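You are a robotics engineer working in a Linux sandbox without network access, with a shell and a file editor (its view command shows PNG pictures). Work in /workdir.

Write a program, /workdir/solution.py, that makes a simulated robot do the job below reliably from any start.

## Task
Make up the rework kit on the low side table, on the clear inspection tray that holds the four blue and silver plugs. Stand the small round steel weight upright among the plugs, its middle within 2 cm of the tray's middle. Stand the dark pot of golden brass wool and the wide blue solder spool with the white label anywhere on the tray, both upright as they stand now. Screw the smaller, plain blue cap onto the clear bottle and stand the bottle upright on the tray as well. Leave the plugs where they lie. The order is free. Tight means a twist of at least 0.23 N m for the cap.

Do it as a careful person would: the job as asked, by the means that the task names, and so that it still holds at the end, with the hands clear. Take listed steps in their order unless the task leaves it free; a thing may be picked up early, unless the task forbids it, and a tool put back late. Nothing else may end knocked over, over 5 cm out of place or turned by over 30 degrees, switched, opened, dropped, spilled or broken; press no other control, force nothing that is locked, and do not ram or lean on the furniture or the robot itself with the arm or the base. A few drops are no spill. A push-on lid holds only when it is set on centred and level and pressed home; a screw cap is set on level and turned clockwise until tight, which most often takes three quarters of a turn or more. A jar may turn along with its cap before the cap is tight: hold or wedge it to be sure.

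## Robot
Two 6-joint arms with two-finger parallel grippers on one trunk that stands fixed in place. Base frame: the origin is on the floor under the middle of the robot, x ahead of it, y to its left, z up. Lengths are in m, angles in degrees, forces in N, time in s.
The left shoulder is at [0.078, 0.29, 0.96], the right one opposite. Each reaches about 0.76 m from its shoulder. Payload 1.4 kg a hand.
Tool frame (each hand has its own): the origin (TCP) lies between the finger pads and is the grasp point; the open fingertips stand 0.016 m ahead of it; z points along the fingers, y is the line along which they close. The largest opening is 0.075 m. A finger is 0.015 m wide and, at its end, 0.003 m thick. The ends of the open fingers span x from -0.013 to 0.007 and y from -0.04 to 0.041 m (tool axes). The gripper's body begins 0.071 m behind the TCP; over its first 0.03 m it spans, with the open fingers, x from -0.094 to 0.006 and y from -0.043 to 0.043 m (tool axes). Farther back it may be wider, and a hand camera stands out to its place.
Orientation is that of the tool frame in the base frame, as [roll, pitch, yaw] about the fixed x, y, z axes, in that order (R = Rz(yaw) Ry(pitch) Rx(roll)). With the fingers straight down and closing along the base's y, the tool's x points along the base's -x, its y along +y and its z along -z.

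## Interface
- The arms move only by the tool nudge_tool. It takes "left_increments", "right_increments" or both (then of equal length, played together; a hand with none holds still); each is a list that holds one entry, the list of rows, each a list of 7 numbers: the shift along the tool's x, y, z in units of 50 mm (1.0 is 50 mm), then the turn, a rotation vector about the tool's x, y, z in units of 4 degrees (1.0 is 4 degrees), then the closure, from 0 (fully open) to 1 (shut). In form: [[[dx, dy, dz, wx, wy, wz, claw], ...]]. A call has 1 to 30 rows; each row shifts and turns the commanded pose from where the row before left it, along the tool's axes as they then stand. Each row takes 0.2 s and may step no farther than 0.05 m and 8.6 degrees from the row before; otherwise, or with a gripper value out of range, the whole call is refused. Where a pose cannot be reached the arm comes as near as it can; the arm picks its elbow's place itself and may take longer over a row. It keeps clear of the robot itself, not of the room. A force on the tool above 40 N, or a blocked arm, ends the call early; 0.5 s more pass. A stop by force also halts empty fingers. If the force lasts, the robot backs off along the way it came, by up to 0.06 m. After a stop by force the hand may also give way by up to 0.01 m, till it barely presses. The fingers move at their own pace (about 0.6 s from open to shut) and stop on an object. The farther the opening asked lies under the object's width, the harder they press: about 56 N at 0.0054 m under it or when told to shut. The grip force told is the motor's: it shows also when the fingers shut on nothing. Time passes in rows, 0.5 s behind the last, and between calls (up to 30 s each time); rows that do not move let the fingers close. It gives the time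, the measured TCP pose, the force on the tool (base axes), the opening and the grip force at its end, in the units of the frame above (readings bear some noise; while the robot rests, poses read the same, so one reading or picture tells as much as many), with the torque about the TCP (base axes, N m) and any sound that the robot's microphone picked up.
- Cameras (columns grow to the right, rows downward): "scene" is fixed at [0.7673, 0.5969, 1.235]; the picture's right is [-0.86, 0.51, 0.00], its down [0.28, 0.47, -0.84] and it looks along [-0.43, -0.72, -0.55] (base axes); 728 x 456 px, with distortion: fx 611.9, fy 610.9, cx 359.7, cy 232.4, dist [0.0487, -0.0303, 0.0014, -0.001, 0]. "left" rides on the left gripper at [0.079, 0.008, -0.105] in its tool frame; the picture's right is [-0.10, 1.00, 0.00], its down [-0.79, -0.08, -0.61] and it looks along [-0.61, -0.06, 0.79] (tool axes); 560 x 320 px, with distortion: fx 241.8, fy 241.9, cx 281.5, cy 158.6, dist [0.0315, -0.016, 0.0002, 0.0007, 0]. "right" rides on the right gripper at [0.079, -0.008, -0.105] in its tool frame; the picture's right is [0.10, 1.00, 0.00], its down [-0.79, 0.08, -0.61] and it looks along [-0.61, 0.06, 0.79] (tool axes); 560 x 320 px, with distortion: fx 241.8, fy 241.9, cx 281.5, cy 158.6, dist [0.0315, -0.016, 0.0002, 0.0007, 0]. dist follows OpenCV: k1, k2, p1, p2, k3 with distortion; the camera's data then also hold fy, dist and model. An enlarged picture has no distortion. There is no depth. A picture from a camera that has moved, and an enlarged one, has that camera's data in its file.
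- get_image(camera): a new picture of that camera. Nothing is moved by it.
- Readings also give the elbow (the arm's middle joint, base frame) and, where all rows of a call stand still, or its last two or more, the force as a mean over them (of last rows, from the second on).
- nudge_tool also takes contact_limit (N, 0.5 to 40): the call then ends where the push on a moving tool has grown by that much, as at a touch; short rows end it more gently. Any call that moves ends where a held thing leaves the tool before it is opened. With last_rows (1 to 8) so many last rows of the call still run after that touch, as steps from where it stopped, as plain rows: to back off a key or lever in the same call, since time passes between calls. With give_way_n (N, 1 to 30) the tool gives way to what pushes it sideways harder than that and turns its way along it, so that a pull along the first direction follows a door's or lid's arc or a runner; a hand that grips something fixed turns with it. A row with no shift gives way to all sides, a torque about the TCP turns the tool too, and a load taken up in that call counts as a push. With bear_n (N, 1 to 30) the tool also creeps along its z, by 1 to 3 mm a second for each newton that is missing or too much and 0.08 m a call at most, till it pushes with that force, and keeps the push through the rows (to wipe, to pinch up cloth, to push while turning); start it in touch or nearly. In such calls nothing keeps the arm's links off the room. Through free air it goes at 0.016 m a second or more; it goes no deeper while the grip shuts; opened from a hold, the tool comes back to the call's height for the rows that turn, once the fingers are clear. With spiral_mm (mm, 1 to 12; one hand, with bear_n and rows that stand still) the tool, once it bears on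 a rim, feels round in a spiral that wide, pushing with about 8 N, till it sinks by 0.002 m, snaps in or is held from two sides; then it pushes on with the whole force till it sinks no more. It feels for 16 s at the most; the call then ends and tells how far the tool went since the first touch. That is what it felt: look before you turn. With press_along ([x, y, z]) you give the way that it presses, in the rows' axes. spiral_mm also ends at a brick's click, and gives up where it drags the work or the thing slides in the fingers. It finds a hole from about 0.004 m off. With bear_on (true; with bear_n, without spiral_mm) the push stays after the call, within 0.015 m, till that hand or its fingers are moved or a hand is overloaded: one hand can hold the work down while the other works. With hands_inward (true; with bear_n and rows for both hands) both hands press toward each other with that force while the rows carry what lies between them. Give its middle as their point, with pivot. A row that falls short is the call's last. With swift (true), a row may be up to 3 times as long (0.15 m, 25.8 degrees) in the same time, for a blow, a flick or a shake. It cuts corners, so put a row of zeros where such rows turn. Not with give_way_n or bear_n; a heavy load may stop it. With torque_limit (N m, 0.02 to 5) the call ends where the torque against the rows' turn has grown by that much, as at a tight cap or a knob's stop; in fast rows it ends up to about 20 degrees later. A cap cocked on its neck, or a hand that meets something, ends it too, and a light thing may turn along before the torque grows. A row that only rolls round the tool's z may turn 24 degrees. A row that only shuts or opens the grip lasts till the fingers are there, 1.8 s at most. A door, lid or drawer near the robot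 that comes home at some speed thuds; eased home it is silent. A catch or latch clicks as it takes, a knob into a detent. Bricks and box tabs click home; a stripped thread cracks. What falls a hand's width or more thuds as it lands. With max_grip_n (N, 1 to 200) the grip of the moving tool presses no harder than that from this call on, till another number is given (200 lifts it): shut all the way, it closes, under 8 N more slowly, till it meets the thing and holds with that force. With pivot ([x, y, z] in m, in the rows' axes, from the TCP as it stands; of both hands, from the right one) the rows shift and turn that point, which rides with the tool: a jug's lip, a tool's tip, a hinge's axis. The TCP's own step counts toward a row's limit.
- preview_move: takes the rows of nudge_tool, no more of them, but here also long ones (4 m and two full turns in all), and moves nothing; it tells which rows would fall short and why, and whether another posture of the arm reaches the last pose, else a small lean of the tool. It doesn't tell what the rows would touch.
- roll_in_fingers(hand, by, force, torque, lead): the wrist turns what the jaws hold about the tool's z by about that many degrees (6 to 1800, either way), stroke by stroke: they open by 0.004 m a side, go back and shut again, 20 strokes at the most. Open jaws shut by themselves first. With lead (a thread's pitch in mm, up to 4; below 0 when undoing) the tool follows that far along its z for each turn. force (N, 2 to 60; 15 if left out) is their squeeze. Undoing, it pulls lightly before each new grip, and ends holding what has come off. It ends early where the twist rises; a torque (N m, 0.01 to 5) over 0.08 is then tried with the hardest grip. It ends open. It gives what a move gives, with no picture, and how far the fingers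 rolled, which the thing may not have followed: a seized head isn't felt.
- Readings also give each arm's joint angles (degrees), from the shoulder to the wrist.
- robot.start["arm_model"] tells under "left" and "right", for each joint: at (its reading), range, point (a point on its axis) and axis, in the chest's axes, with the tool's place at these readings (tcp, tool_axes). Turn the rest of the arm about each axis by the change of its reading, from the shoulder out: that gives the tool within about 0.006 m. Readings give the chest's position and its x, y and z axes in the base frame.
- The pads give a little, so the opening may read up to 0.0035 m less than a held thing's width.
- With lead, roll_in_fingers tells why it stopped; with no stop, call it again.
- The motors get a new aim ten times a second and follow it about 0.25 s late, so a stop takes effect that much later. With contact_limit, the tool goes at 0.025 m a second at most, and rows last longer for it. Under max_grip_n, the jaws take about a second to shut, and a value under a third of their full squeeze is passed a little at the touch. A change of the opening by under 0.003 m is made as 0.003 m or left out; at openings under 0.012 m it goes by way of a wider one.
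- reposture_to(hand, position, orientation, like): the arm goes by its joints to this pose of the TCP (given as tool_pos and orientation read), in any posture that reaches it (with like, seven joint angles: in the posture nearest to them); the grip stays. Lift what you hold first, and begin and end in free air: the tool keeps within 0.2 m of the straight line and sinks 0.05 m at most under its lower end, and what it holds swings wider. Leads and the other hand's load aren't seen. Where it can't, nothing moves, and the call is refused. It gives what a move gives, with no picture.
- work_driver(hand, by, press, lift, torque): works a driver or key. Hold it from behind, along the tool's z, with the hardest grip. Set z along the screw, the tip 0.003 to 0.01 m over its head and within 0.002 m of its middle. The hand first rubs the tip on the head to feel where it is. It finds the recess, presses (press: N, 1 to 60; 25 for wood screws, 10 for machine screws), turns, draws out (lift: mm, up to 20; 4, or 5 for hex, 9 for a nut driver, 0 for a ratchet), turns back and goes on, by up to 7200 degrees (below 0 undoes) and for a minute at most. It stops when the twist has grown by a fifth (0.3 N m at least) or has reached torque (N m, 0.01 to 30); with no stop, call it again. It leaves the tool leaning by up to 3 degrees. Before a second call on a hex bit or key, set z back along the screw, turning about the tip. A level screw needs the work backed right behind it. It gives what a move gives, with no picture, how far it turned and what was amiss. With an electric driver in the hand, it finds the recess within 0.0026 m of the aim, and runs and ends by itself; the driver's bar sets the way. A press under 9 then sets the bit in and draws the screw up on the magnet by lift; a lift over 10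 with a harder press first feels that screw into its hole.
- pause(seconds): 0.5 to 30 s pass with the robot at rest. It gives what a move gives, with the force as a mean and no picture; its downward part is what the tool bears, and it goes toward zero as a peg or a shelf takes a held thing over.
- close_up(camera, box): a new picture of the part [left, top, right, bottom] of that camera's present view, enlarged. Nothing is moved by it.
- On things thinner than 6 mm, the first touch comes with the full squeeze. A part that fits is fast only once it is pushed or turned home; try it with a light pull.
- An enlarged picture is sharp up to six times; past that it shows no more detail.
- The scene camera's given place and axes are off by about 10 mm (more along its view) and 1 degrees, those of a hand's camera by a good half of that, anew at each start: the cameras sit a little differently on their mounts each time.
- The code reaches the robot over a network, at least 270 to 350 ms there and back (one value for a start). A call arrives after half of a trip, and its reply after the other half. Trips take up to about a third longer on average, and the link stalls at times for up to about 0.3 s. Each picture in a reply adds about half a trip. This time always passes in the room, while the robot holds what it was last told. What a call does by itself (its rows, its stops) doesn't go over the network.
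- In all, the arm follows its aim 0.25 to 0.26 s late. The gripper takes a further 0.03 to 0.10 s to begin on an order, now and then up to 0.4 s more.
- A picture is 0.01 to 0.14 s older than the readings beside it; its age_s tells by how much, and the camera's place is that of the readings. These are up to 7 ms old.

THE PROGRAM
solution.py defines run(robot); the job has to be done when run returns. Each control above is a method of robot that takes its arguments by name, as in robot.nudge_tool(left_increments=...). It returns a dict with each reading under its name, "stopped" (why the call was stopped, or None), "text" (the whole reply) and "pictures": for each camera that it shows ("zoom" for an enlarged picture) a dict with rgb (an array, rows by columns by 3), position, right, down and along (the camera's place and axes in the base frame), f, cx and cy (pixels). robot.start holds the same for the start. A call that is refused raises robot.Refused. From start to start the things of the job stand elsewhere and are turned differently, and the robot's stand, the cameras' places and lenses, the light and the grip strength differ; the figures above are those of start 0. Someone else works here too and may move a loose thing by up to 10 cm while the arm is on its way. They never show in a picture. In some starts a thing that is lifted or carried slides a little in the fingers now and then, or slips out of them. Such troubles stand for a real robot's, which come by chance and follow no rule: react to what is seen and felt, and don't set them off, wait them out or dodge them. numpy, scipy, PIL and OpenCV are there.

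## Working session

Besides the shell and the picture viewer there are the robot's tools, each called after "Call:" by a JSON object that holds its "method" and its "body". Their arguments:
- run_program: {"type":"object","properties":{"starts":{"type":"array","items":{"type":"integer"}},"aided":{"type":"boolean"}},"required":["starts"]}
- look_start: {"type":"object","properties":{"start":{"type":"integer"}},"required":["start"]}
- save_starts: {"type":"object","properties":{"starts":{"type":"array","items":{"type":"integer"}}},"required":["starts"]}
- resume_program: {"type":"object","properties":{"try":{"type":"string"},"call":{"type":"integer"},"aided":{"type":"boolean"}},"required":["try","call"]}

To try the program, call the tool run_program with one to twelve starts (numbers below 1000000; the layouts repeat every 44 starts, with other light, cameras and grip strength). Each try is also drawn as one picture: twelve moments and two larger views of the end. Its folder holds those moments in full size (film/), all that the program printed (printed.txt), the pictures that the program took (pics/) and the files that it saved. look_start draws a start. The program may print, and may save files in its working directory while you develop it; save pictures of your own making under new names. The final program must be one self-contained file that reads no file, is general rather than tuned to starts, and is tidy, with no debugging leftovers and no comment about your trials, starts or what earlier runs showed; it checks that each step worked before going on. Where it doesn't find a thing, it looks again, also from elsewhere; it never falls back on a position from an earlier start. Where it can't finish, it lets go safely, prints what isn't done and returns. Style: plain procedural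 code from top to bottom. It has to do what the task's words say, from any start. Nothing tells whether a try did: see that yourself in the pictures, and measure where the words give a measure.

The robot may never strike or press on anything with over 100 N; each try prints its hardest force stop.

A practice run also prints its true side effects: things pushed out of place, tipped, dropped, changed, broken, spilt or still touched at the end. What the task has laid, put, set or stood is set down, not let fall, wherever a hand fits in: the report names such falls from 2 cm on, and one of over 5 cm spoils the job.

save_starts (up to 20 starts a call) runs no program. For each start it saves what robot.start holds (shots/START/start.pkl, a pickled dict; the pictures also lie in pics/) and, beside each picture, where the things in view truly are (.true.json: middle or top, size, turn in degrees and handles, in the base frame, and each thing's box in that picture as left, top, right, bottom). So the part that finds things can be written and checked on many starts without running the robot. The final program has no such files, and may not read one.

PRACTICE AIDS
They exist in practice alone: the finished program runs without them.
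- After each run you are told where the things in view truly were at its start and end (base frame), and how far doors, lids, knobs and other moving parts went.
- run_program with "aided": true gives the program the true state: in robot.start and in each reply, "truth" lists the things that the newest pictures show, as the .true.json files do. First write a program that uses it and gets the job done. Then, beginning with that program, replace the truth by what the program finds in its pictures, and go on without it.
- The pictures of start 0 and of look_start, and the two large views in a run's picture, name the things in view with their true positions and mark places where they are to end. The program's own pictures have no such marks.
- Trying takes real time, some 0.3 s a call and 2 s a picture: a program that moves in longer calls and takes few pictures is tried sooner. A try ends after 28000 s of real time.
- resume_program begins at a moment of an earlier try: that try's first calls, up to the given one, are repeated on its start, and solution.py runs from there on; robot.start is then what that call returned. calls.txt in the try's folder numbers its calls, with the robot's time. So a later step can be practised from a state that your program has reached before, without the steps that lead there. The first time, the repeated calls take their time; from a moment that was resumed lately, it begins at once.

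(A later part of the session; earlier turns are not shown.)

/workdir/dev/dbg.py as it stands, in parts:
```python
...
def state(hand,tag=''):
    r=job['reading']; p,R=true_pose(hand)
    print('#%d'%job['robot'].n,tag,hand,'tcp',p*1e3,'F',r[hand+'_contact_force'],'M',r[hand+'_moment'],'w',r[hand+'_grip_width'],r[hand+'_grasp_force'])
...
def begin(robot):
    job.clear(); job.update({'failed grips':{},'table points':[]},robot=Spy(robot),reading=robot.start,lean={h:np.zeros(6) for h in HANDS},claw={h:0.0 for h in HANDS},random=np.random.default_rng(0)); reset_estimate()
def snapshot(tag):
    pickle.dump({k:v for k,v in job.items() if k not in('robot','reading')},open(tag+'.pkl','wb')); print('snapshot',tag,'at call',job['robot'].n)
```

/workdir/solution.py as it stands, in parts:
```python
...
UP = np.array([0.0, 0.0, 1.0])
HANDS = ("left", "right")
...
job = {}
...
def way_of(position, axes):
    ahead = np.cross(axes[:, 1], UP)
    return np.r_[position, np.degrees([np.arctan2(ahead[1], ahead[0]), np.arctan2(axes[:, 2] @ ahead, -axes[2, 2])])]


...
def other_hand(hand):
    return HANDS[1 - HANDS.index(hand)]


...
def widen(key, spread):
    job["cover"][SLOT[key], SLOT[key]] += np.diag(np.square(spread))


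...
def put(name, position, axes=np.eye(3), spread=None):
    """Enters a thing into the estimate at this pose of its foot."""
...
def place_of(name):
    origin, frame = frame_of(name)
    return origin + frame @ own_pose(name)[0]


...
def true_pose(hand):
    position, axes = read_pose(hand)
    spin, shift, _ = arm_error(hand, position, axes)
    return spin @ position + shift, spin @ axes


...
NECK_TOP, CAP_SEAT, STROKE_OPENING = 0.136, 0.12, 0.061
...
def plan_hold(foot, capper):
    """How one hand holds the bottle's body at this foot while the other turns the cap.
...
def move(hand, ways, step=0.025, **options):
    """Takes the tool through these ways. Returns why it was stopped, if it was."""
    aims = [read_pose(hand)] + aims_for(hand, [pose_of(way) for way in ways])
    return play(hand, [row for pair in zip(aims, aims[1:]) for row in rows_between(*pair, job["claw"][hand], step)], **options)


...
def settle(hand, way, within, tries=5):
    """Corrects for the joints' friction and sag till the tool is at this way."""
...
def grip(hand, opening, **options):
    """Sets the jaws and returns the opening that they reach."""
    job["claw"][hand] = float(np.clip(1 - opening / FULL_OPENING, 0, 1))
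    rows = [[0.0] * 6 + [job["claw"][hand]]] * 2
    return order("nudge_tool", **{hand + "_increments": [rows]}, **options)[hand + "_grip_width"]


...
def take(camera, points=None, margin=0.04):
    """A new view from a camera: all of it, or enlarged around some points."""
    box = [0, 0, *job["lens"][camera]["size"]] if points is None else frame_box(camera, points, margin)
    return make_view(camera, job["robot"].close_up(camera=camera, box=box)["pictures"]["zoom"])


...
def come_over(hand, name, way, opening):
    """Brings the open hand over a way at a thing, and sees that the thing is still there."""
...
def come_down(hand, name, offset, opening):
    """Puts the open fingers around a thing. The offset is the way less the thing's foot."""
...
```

```bash
cd /workdir; ls runs/018_start0; cat > dev/build.sh <<'E'
#!/bin/bash
cd /workdir; cat src/[a-z]_*.py dev/dbg.py "$@" > solution.py
if [ -n "$SNAP" ]; then python - <<P >> solution.py
import base64,zlib
print('def restore(robot):\n    import base64,zlib\n    begin(robot); job.update(pickle.loads(zlib.decompress(base64.b64decode(%r))))'%base64.b64encode(zlib.compress(open('$SNAP','rb').read())))
P
fi
python -c "import ast;ast.parse(open('solution.py').read())"; wc -l solution.py
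E
cat > dev/x5.py <<'E'
def shot(tag,capper,holder):
    take('scene',[place_of('capped bottle')+.1*UP],.06); c,b=TRUTH['cap'],TRUTH['bottle']; r=job['reading']
    print('#%d'%job['robot'].n,tag,'cap',c['centre'],c['yaw'],c['tilt'],'bot',b['centre'],b['yaw'],b['tilt'],'hd %.1f'%way_of(*true_pose(capper))[3],'F',r[capper+'_contact_force'],'M',r[capper+'_moment'][2],r[holder+'_moment'][2],'tcp',(true_pose(capper)[0]-place_of('capped bottle'))*1e3)
def run(robot):
    restore(robot); N='capped bottle'
    p=place_of('bottle'); job['known']-={'cap','bottle'}; put(N,p,np.eye(3),[.002,.002,.0003,.002,.002,.002])
    (m,hold,a,b),capper=max(((plan_hold(p,h),h) for h in HANDS),key=lambda x:x[0][0]); holder=other_hand(capper); print(m,hold,a,b)
    base=np.r_[p,0,0]
    print(come_over(holder,N,hold,.075), come_down(holder,N,hold-base,.075), grip(holder,0)); state(holder); widen(N,[.002,.002,0,.01,.01,0])
    print(come_over(capper,N,a,STROKE_OPENING), come_down(capper,N,a-base,STROKE_OPENING)); shot('down',capper,holder); snapshot('held')
    for s in range(9):
        now=np.r_[place_of(N),0,0]-base
        print('grip',grip(capper,0)); shot('shut',capper,holder)
        W=np.linspace(a,b,13)+now
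        for k in range(3):
            st=move(capper,W[1+4*k:5+4*k],torque_limit=.45); shot('turn',capper,holder)
            if st: print(job['reading']['text'][-600:]); snapshot('tight'); return
        grip(capper,STROKE_OPENING); move(capper,W[::-3]); settle(capper,W[0],.0015,2)
E
SNAP=runs/018_start0/seated.pkl dev/build.sh dev/x5.py
```

```text
calls.txt
film
film.png
pics
printed.txt
seated.pkl
solution.py
survey.pkl
1636 solution.py
```

Call:
{"method": "resume_program", "body": {"try": "runs/018_start0", "call": 80, "aided": true}}

```text
start 0: the program ran to its end; ended at 290 s after 124 calls; force stops 0; side effects: brine bottle is still touched; picture: runs/019_start0/film.png
truly, at the start (base frame, m): test weight middle [0.358, 0.105, 0.682], turned -55.0 degrees; parts tray middle [0.61, 0.019, 0.668], turned 90.0 degrees; brass wool pot middle [0.44, 0.107, 0.678], turned -159.0 degrees; solder spool middle [0.45, -0.006, 0.68], turned 180.0 degrees; brine bottle middle [0.383, -0.112, 0.728], turned -158.0 degrees; cap middle [0.35, 0.019, 0.673], turned 90.0 degrees; inspection machine take-up spool middle [0.649, 0.03, 1.175], turned to 0.0 degrees (shut 0.0, open 360.0); data plug middle [0.555, 0.059, 0.674], turned 180.0 degrees; data plug middle [0.555, -0.021, 0.674], turned 180.0 degrees
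truly, at the end (base frame, m): test weight middle [0.358, 0.105, 0.682], turned -55.0 degrees; parts tray middle [0.61, 0.019, 0.668], turned 90.0 degrees; brass wool pot middle [0.44, 0.107, 0.678], turned -159.0 degrees; solder spool middle [0.45, -0.006, 0.68], turned 180.0 degrees; brine bottle middle [0.385, -0.112, 0.728], turned -158.0 degrees; cap middle [0.384, -0.111, 0.791], turned 164.0 degrees; data plug middle [0.555, -0.021, 0.674], turned 180.0 degrees; data plug middle [0.555, 0.059, 0.674], turned 180.0 degrees; data plug middle [0.665, -0.021, 0.674], turned -180.0 degrees; data plug middle [0.665, 0.059, 0.674], turned 180.0 degrees; low side table middle [0.485, 0.024, 0.33], turned 90.0 degrees
truly, parts that move: inspection machine take-up spool turns from 0 (shut) to 360 (open) degrees: 0 at the start, 0 to 0 on the way, 0 at the end
12, 0.792] -77.0 0 bot [0.384, -0.112, 0.728] -158.0 0 hd -69.8 F [3.2, 2.2, 0.5] M 0.07 -0.04 tcp [  0.8  -0.4 140.3]
grip 0.0456
#80 shut cap [0.384, -0.112, 0.792] -77.0 0 bot [0.384, -0.112, 0.728] -159.0 0 hd -39.8 F [0.6, 1.0, -0.1] M 0.02 -0.05 tcp [  0.7  -0.5 140.2]
#82 turn cap [0.384, -0.112, 0.792] -86.0 0 bot [0.384, -0.112, 0.728] -158.0 0 hd -49.2 F [2.3, 0.9, 0.4] M 0.1 -0.1 tcp [  0.5  -0.2 140.1]
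#84 turn cap [0.384, -0.112, 0.792] -97.0 0 bot [0.384, -0.112, 0.728] -158.0 0 hd -60.2 F [4.3, 1.9, -0.2] M 0.09 -0.09 tcp [  0.5  -0.2 140. ]
#86 turn cap [0.384, -0.112, 0.792] -107.0 0 bot [0.384, -0.112, 0.728] -158.0 0 hd -69.9 F [4.2, 2.0, 0.2] M 0.1 -0.05 tcp [  0.4   0.3 140. ]
grip 0.0456
#91 shut cap [0.384, -0.112, 0.792] -106.0 0 bot [0.384, -0.112, 0.728] -158.0 0 hd -39.9 F [-0.9, -0.6, 0.5] M -0.01 -0.01 tcp [  0.6  -0.2 139.9]
#93 turn cap [0.384, -0.111, 0.791] -115.0 0 bot [0.384, -0.112, 0.728] -158.0 0 hd -49.4 F [4.2, 2.2, 0.3] M 0.12 -0.02 tcp [  1.3   0.3 140.2]
#95 turn cap [0.384, -0.111, 0.791] -126.0 0 bot [0.384, -0.112, 0.728] -158.0 0 hd -60.0 F [3.6, 1.9, 0.4] M 0.12 -0.03 tcp [  1.1   0.3 140.2]
#97 turn cap [0.384, -0.112, 0.791] -136.0 0 bot [0.384, -0.112, 0.728] -158.0 0 hd -70.0 F [3.7, 1.2, 0.1] M 0.09 -0.05 tcp [  0.3   0.4 139.8]
grip 0.0454
#102 shut cap [0.384, -0.112, 0.791] -136.0 0 bot [0.384, -0.112, 0.728] -158.0 0 hd -39.8 F [-3.1, -1.1, 0.9] M -0.01 -0.06 tcp [  0.3  -0.4 139.6]
#104 turn cap [0.384, -0.112, 0.791] -146.0 0 bot [0.384, -0.112, 0.728] -158.0 0 hd -49.4 F [4.0, 1.8, -0.9] M 0.13 -0.07 tcp [  1.1  -0.2 139.9]
#106 turn cap [0.384, -0.112, 0.791] -157.0 1 bot [0.384, -0.112, 0.728] -159.0 1 hd -60.3 F [4.6, 1.5, -0.5] M 0.09 -0.07 tcp [  0.3  -0.2 139.8]
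#108 turn cap [0.384, -0.112, 0.791] -166.0 1 bot [0.384, -0.112, 0.728] -159.0 0 hd -69.6 F [3.9, 1.1, -0.1] M 0.08 -0.07 tcp [  0.2  -0.  139.7]
grip 0.0454
#114 shut cap [0.384, -0.112, 0.791] -166.0 1 bot [0.384, -0.112, 0.728] -158.0 0 hd -39.6 F [2.2, -0.1, -0.1] M 0.03 -0.03 tcp [  0.2   0.9 141.1]
#116 turn cap [0.384, -0.112, 0.791] -175.0 1 bot [0.384, -0.112, 0.728] -158.0 1 hd -49.2 F [3.9, 1.4, 0.6] M 0.13 -0.06 tcp [  1.2  -0.7 140.7]
#118 turn cap [0.384, -0.112, 0.791] 174.0 1 bot [0.384, -0.112, 0.728] -158.0 0 hd -60.4 F [4.6, 1.6, 0.7] M 0.08 -0.08 tcp [  0.5   0.2 140.6]
#120 turn cap [0.384, -0.111, 0.791] 164.0 0 bot [0.385, -0.112, 0.728] -158.0 0 hd -69.6 F [7.6, 1.7, -0.4] M 0.13 0.03 tcp [  0.5   1.1 140.5]
```

```bash
cd /workdir; head -24 runs/019_start0/printed.txt | cut -c1-200
```

```text
2.5988656637731706 [  0.4  -0.1   0.7 -52.8  72. ] [  0.4  -0.1   0.8 -39.9   0. ] [  0.4  -0.1   0.8 -69.9   0. ]
#1-3 travel(left [351. -84. 779. -53.  72.]) -> True 1s 
#3-6 review() -> True s:Bpstw l:B r:Bptw 1s spo[-5 -4  0] pot[-3 -4  1] wei[-3 -3  0] cap[-5 -3  0] tra[-5 -6  0]
#6-12 come_down(left capped bottle [ -3.   3.  64. -53.  72.]) -> True 1s 
True True 0.0672
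#13  left tcp [ 375.4 -110.3  725.4] F [-1.9, 1.3, 1.7] M [0.04, 0.01, 0.11] w 0.0672 56.1
#14-15 travel(right [ 376. -117.  854.  -40.    0.]) -> True 1s 
#15-18 review() -> True s:Bpstw l:Bs r:Bpst 1s spo[-4 -4  0] pot[-3 -4  1] wei[-3 -3  0] cap[-5 -3  0] tra[-5 -6  0]
#18-23 come_down(right capped bottle [  0.   0. 140. -40.   0.]) -> True 0s 
True True
#24 down cap [0.383, -0.112, 0.793] 72.0 0 bot [0.383, -0.112, 0.728] -158.0 0 hd -39.9 F [-0.6, 0.6, 1.3] M -0.04 0.01 tcp [ -0.4   1.  142.7]
snapshot held at call 24
grip 0.0454
#26 shut cap [0.383, -0.112, 0.793] 72.0 0 bot [0.383, -0.112, 0.728] -158.0 0 hd -39.7 F [-1.8, -0.7, 0.9] M -0.04 0.04 tcp [ -1.4   0.8 141.7]
#28 turn cap [0.383, -0.112, 0.793] 63.0 0 bot [0.383, -0.112, 0.728] -158.0 0 hd -49.1 F [2.8, 2.0, -0.2] M 0.03 0.05 tcp [  0.1  -0.  141.8]
#30 turn cap [0.383, -0.112, 0.793] 52.0 0 bot [0.383, -0.112, 0.728] -158.0 0 hd -60.2 F [3.4, 0.7, 0.8] M 0.07 0.0 tcp [  0.1   0.1 141.4]
#32 turn cap [0.384, -0.112, 0.793] 42.0 0 bot [0.384, -0.112, 0.728] -158.0 0 hd -69.6 F [3.5, 0.3, 2.6] M 0.15 -0.09 tcp [  0.3   0.7 141.3]
grip 0.0454
#37 shut cap [0.384, -0.112, 0.793] 42.0 0 bot [0.384, -0.112, 0.728] -158.0 0 hd -40.2 F [-2.2, -0.2, -0.5] M -0.02 -0.01 tcp [  0.1  -0.3 139.2]
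#39 turn cap [0.384, -0.112, 0.793] 33.0 0 bot [0.384, -0.112, 0.728] -158.0 0 hd -49.1 F [1.7, 0.8, 0.0] M 0.05 -0.08 tcp [  1.   -0.3 139.2]
#41 turn cap [0.384, -0.112, 0.793] 22.0 0 bot [0.384, -0.112, 0.728] -159.0 0 hd -60.2 F [4.8, 2.1, -0.8] M 0.08 -0.06 tcp [  0.6  -0.5 139.3]
#43 turn cap [0.383, -0.112, 0.793] 12.0 0 bot [0.384, -0.112, 0.728] -159.0 0 hd -69.8 F [4.2, 1.6, -0.2] M 0.11 -0.06 tcp [ -0.1  -0.  139.3]
grip 0.0454
#48 shut cap [0.383, -0.112, 0.793] 12.0 0 bot [0.384, -0.112, 0.728] -159.0 0 hd -39.7 F [-2.5, -0.7, 0.5] M 0.01 -0.04 tcp [ -0.5  -0.5 139.5]
```

View /workdir/runs/019_start0/film.png

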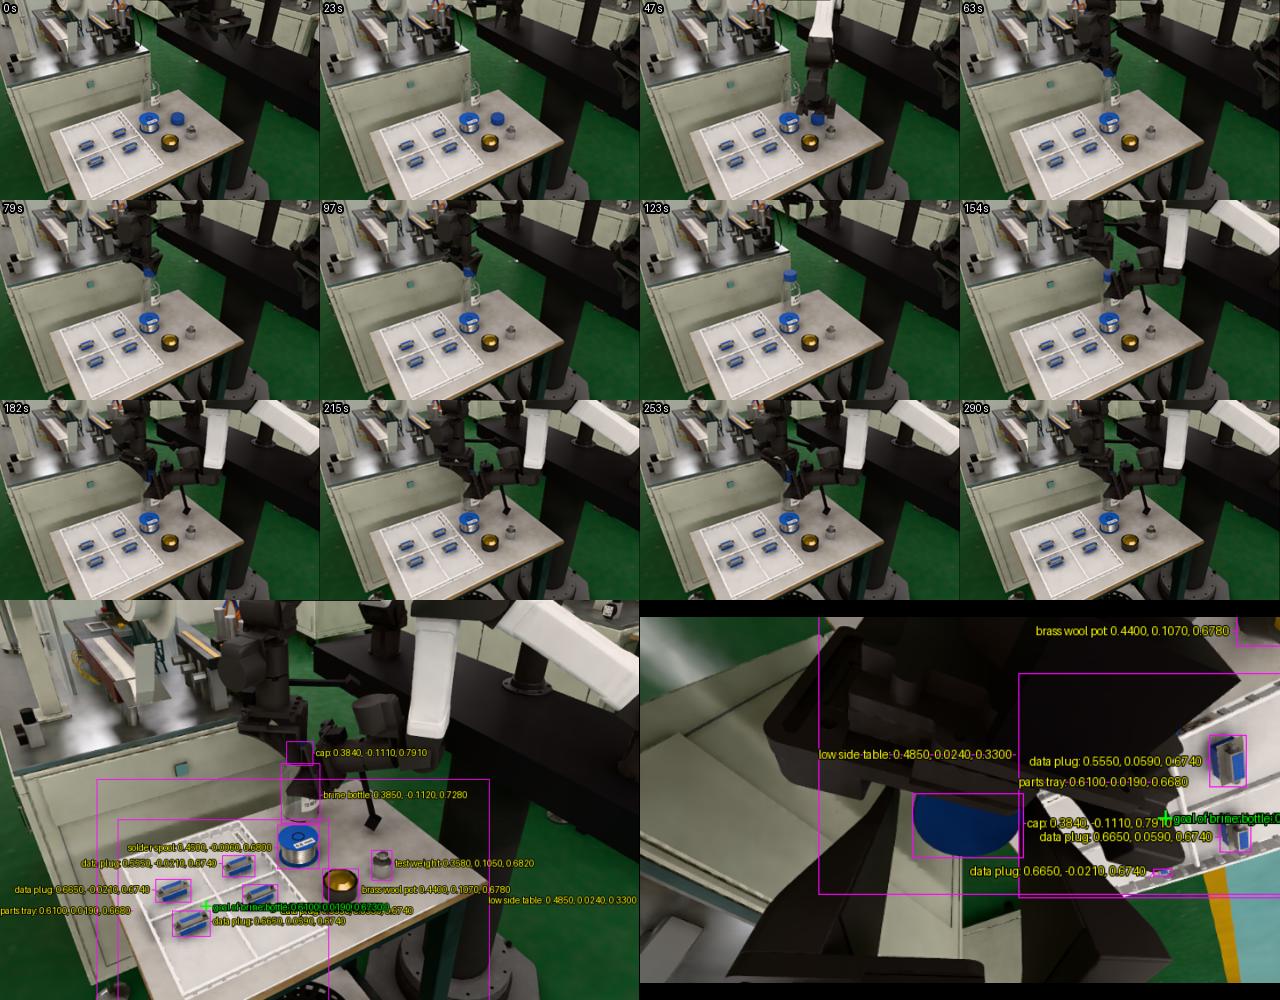

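```bash
cd /workdir; tail -3 runs/019_start0/calls.txt | cut -c1-200; cat > dev/x6.py <<'E'
def shot(tag,capper,holder):
    take('scene',[place_of('capped bottle')+.1*UP],.06); c,b=TRUTH['cap'],TRUTH['bottle']; r=job['reading']
    print('#%d'%job['robot'].n,tag,'cap',c['centre'][2],c['yaw'],c['tilt'],'bot',b['centre'][:2],b['yaw'],b['tilt'],'hd %.1f'%way_of(*true_pose(capper))[3],'F',r[capper+'_contact_force'],'M',r[capper+'_moment'][2],r[holder+'_moment'][2])
def run(robot):
    restore(robot); N='capped bottle'; capper,holder='right','left'
    a=np.r_[place_of(N)+.139*UP,-39.9,0]; b=a-[0,0,0,30,0]
    for s in range(8):
        W=np.linspace(a,b,13)
        grip(capper,STROKE_OPENING); move(capper,W[::-3]); settle(capper,W[0],.0015,2); grip(capper,0); shot('shut',capper,holder)
        for k in range(6):
            st=move(capper,W[1+2*k:3+2*k],torque_limit=.6)
            if k%2 or st or job['reading']['right_moment'][2]>.16: shot('turn',capper,holder)
            if st or job['reading']['right_moment'][2]>.7: print(job['reading']['text'][-600:]); return
E
SNAP=runs/019_start0/held.pkl dev/build.sh dev/x6.py
```

```text
202 287.7 s nudge_tool
203 288.9 s nudge_tool
204 289.9 s nudge_tool
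1631 solution.py
```

Call:
{"method": "resume_program", "body": {"try": "runs/019_start0", "call": 204, "aided": true}}

```text
start 0: the program ran to its end; ended at 387 s after 83 calls; force stops 0; side effects: brine bottle is still touched; brine bottle/cap is still touched; picture: runs/020_start0/film.png
truly, at the start (base frame, m): test weight middle [0.358, 0.105, 0.682], turned -55.0 degrees; parts tray middle [0.61, 0.019, 0.668], turned 90.0 degrees; brass wool pot middle [0.44, 0.107, 0.678], turned -159.0 degrees; solder spool middle [0.45, -0.006, 0.68], turned 180.0 degrees; brine bottle middle [0.383, -0.112, 0.728], turned -158.0 degrees; cap middle [0.35, 0.019, 0.673], turned 90.0 degrees; inspection machine take-up spool middle [0.649, 0.03, 1.175], turned to 0.0 degrees (shut 0.0, open 360.0); data plug middle [0.555, 0.059, 0.674], turned 180.0 degrees; data plug middle [0.555, -0.021, 0.674], turned 180.0 degrees
truly, at the end (base frame, m): test weight middle [0.358, 0.105, 0.682], turned -55.0 degrees; parts tray middle [0.61, 0.019, 0.668], turned 90.0 degrees; brass wool pot middle [0.44, 0.107, 0.678], turned -159.0 degrees; solder spool middle [0.45, -0.006, 0.68], turned 180.0 degrees; brine bottle middle [0.38, -0.116, 0.729], turned -160.0 degrees; cap middle [0.38, -0.114, 0.789], turned -2.0 degrees; data plug middle [0.555, -0.021, 0.674], turned 180.0 degrees; data plug middle [0.555, 0.059, 0.674], turned 180.0 degrees; data plug middle [0.665, -0.021, 0.674], turned -180.0 degrees; data plug middle [0.665, 0.059, 0.674], turned 180.0 degrees; low side table middle [0.485, 0.024, 0.33], turned 90.0 degrees
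truly, parts that move: inspection machine take-up spool turns from 0 (shut) to 360 (open) degrees: 0 at the start, 0 to 0 on the way, 0 at the end
rn cap 0.791 114.0 1 bot [0.384, -0.113] -158.0 1 hd -59.7 F [4.8, 2.5, -3.5] M 0.12 -0.05
#28 turn cap 0.791 105.0 1 bot [0.384, -0.113] -159.0 1 hd -69.3 F [3.2, 1.9, -3.1] M 0.12 -0.06
#33 shut cap 0.79 105.0 1 bot [0.384, -0.113] -158.0 1 hd -39.3 F [-3.2, 0.1, 1.2] M -0.02 -0.05
#36 turn cap 0.79 94.0 1 bot [0.384, -0.113] -158.0 1 hd -50.0 F [4.0, 0.9, -0.3] M 0.11 -0.06
#39 turn cap 0.79 84.0 1 bot [0.384, -0.113] -159.0 1 hd -60.3 F [4.8, 1.5, -0.7] M 0.07 0.05
#42 turn cap 0.79 74.0 0 bot [0.384, -0.112] -158.0 1 hd -70.2 F [6.3, 1.9, -1.0] M 0.13 0.07
#47 shut cap 0.79 74.0 1 bot [0.384, -0.112] -158.0 1 hd -39.8 F [0.0, -1.0, 0.7] M -0.05 -0.01
#50 turn cap 0.79 64.0 1 bot [0.384, -0.112] -158.0 1 hd -49.9 F [3.4, 1.8, 0.2] M 0.13 -0.04
#53 turn cap 0.789 54.0 1 bot [0.384, -0.112] -158.0 1 hd -59.7 F [1.6, 0.7, 0.2] M 0.1 -0.11
#56 turn cap 0.789 45.0 1 bot [0.384, -0.112] -158.0 1 hd -69.5 F [3.3, 0.9, 0.1] M 0.1 -0.1
#60 shut cap 0.789 44.0 1 bot [0.384, -0.113] -158.0 1 hd -40.6 F [-2.3, -1.4, 0.3] M -0.11 0.01
#63 turn cap 0.789 35.0 1 bot [0.384, -0.113] -158.0 1 hd -50.0 F [6.1, 2.3, -0.4] M 0.13 -0.09
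#66 turn cap 0.789 25.0 1 bot [0.384, -0.112] -158.0 1 hd -59.7 F [5.9, 1.5, 0.9] M 0.12 0.01
#68 turn cap 0.789 21.0 1 bot [0.384, -0.112] -158.0 1 hd -64.4 F [6.4, 2.0, -0.2] M 0.23 -0.08
#70 turn cap 0.789 16.0 1 bot [0.384, -0.112] -158.0 1 hd -69.3 F [3.0, 0.6, 1.2] M 0.23 -0.15
#75 shut cap 0.789 16.0 1 bot [0.384, -0.113] -159.0 1 hd -39.8 F [0.6, 0.5, 0.9] M 0.0 0.03
#77 turn cap 0.789 13.0 1 bot [0.383, -0.113] -159.0 1 hd -43.1 F [1.9, 0.5, -0.3] M 0.32 -0.18
#79 turn cap 0.789 7.0 1 bot [0.383, -0.114] -159.0 1 hd -49.3 F [-0.7, -0.1, 0.0] M 0.43 -0.29
#81 turn cap 0.789 1.0 1 bot [0.382, -0.114] -159.0 1 hd -54.6 F [4.9, 1.0, -1.8] M 0.47 -0.33
#83 turn cap 0.789 -2.0 1 bot [0.38, -0.116] -160.0 1 hd -58.2 F [3.7, -0.6, -1.4] M 0.74 -0.57
0.0672
left_grasp_force: 56.5
left_joint angles: [51.4, 60.9, 0.0, 120.0, -73.8, 87.3, 1.3]
left_elbow: [0.217, 0.1039, 1.0879]
right_tool_pos: [0.3793, -0.1117, 0.7994]
right_orientation: [179.3, -1.1, 123.8]
right_contact_force: [3.7, -0.6, -1.4]
right_moment: [0.14, -0.1, 0.74]
right_grip_width: 0.0457
right_grasp_force: 56.0
right_joint angles: [23.3, 33.3, 0.0, 104.7, 41.5, 88.8, 79.5]
right_elbow: [0.2122, -0.235, 1.1811]
right joints allow a turn about the tool's z of: [30.0, -140.0]
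chest position: [0.0002, 0.0001, 0.9599]
chest axes: [[1.0, 0.0, 0.0], [0.0, 1.0, 0.0], [0.0, 0.0, 1.0]]
```

```bash
cd /workdir; tail -1 runs/020_start0/calls.txt | cut -c1-200; cat > dev/x6.py <<'E'
def shot(tag,capper,holder):
    take('scene',[place_of('capped bottle')+.1*UP],.06); c,b=TRUTH['cap'],TRUTH['bottle']; r=job['reading']
    print('#%d'%job['robot'].n,tag,'cap',c['centre'][2],c['yaw'],c['tilt'],'bot',b['centre'][:2],b['yaw'],b['tilt'],'hd %.1f'%way_of(*true_pose(capper))[3],'F',r[capper+'_contact_force'],'M',r[capper+'_moment'][2],r[holder+'_moment'][2],[l for l in r['text'].split('\n') if ':' not in l[:22] or 'crack' in l or 'sound' in l])
def run(robot):
    restore(robot); N='capped bottle'; capper,holder='right','left'; job['claw']['right']=1.0
    a=np.r_[place_of(N)+.139*UP,-39.9,0]; b=a-[0,0,0,36,0]
    for s in range(2):
        W=np.linspace(a,b,13)
        grip(capper,STROKE_OPENING); shot('open',capper,holder); move(capper,W[6::-3]); settle(capper,W[0],.0015,2); grip(capper,0); shot('shut',capper,holder)
        for k in range(6):
            st=move(capper,W[1+2*k:3+2*k]); shot('turn',capper,holder)
E
SNAP=runs/019_start0/held.pkl dev/build.sh dev/x6.py
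```

```text
287 386.6 s close_up
1629 solution.py
```

Call:
{"method": "resume_program", "body": {"try": "runs/020_start0", "call": 287, "aided": true}}

```text
start 0: the program ran to its end; ended at 427 s after 38 calls; force stops 0; side effects: brine bottle is still touched; brine bottle/cap is still touched; picture: runs/021_start0/film.png
truly, at the start (base frame, m): test weight middle [0.358, 0.105, 0.682], turned -55.0 degrees; parts tray middle [0.61, 0.019, 0.668], turned 90.0 degrees; brass wool pot middle [0.44, 0.107, 0.678], turned -159.0 degrees; solder spool middle [0.45, -0.006, 0.68], turned 180.0 degrees; brine bottle middle [0.383, -0.112, 0.728], turned -158.0 degrees; cap middle [0.35, 0.019, 0.673], turned 90.0 degrees; inspection machine take-up spool middle [0.649, 0.03, 1.175], turned to 0.0 degrees (shut 0.0, open 360.0); data plug middle [0.555, 0.059, 0.674], turned 180.0 degrees; data plug middle [0.555, -0.021, 0.674], turned 180.0 degrees
truly, at the end (base frame, m): test weight middle [0.358, 0.105, 0.682], turned -55.0 degrees; parts tray middle [0.61, 0.019, 0.668], turned 90.0 degrees; brass wool pot middle [0.44, 0.107, 0.678], turned -159.0 degrees; solder spool middle [0.45, -0.006, 0.68], turned 180.0 degrees; brine bottle middle [0.382, -0.113, 0.729], turned -161.0 degrees; cap middle [0.381, -0.11, 0.79], turned -3.0 degrees; data plug middle [0.555, -0.021, 0.674], turned 180.0 degrees; data plug middle [0.555, 0.059, 0.674], turned 180.0 degrees; data plug middle [0.665, -0.021, 0.674], turned -180.0 degrees; data plug middle [0.665, 0.059, 0.674], turned 180.0 degrees; low side table middle [0.485, 0.024, 0.33], turned 90.0 degrees
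truly, parts that move: inspection machine take-up spool turns from 0 (shut) to 360 (open) degrees: 0 at the start, 0 to 0 on the way, 0 at the end
turn about the tool's z of: [30.0, -140.0]"]
#7 shut cap 0.789 -1.0 1 bot [0.383, -0.114] -159.0 1 hd -39.6 F [-0.5, 1.4, 0.8] M -0.01 -0.09 ["right joints allow a turn about the tool's z of: [50.0, -120.0]"]
#9 turn cap 0.789 -2.0 1 bot [0.38, -0.115] -160.0 1 hd -41.3 F [4.1, 0.8, -2.1] M 0.76 -0.56 ["right joints allow a turn about the tool's z of: [50.0, -130.0]"]
#11 turn cap 0.789 -4.0 2 bot [0.376, -0.118] -162.0 2 hd -49.6 F [2.9, -0.5, -0.6] M 1.17 -1.01 ["right joints allow a turn about the tool's z of: [30.0, -140.0]"]
#13 turn cap 0.789 -6.0 2 bot [0.374, -0.12] -164.0 2 hd -53.0 F [5.3, -0.7, -1.3] M 1.77 -1.42 ["right joints allow a turn about the tool's z of: [30.0, -150.0]"]
#15 turn cap 0.789 -6.0 2 bot [0.374, -0.119] -164.0 2 hd -64.6 F [-1.9, -4.4, 1.6] M 1.68 -1.57 ["right joints allow a turn about the tool's z of: [20.0, -170.0]"]
#17 turn cap 0.789 -3.0 2 bot [0.383, -0.113] -161.0 2 hd -73.6 F [2.7, -1.1, 0.4] M 1.12 -1.07 ["right joints allow a turn about the tool's z of: [10.0, -180.0]"]
#19 turn cap 0.789 -3.0 2 bot [0.383, -0.113] -161.0 2 hd -75.8 F [2.8, -5.4, 2.8] M 1.29 -1.31 ["right joints allow a turn about the tool's z of: [10.0, -180.0]"]
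#21 open cap 0.789 1.0 2 bot [0.392, -0.106] -157.0 2 hd -83.1 F [-0.6, -2.1, 0.8] M 0.09 -0.06 ["right joints allow a turn about the tool's z of: [10.0, -170.0]"]
#26 shut cap 0.789 0.0 2 bot [0.388, -0.11] -158.0 2 hd -39.9 F [-1.0, 0.8, 1.3] M -0.06 -0.03 ["right joints allow a turn about the tool's z of: [50.0, -120.0]"]
#28 turn cap 0.789 -2.0 2 bot [0.383, -0.113] -160.0 2 hd -42.1 F [3.9, 2.1, -1.7] M 0.54 -0.43 ["right joints allow a turn about the tool's z of: [50.0, -130.0]"]
#30 turn cap 0.79 -5.0 2 bot [0.376, -0.118] -163.0 2 hd -46.6 F [2.3, -1.3, -1.0] M 1.42 -1.14 ["right joints allow a turn about the tool's z of: [40.0, -140.0]"]
#32 turn cap 0.79 -6.0 2 bot [0.374, -0.119] -164.0 2 hd -55.8 F [6.0, -3.0, 0.1] M 1.82 -1.54 ["right joints allow a turn about the tool's z of: [20.0, -150.0]"]
#34 turn cap 0.79 -6.0 3 bot [0.374, -0.119] -164.0 3 hd -64.1 F [0.8, -5.1, 2.6] M 1.7 -1.58 ["right joints allow a turn about the tool's z of: [20.0, -170.0]"]
#36 turn cap 0.79 -3.0 3 bot [0.382, -0.113] -161.0 3 hd -74.3 F [-0.5, -6.1, 3.0] M 1.19 -1.05 ["right joints allow a turn about the tool's z of: [10.0, -180.0]"]
#38 turn cap 0.79 -3.0 3 bot [0.382, -0.113] -161.0 3 hd -76.0 F [1.2, -6.0, 8.0] M 1.12 -1.14 ["right joints allow a turn about the tool's z of: [10.0, -170.0]"]
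```

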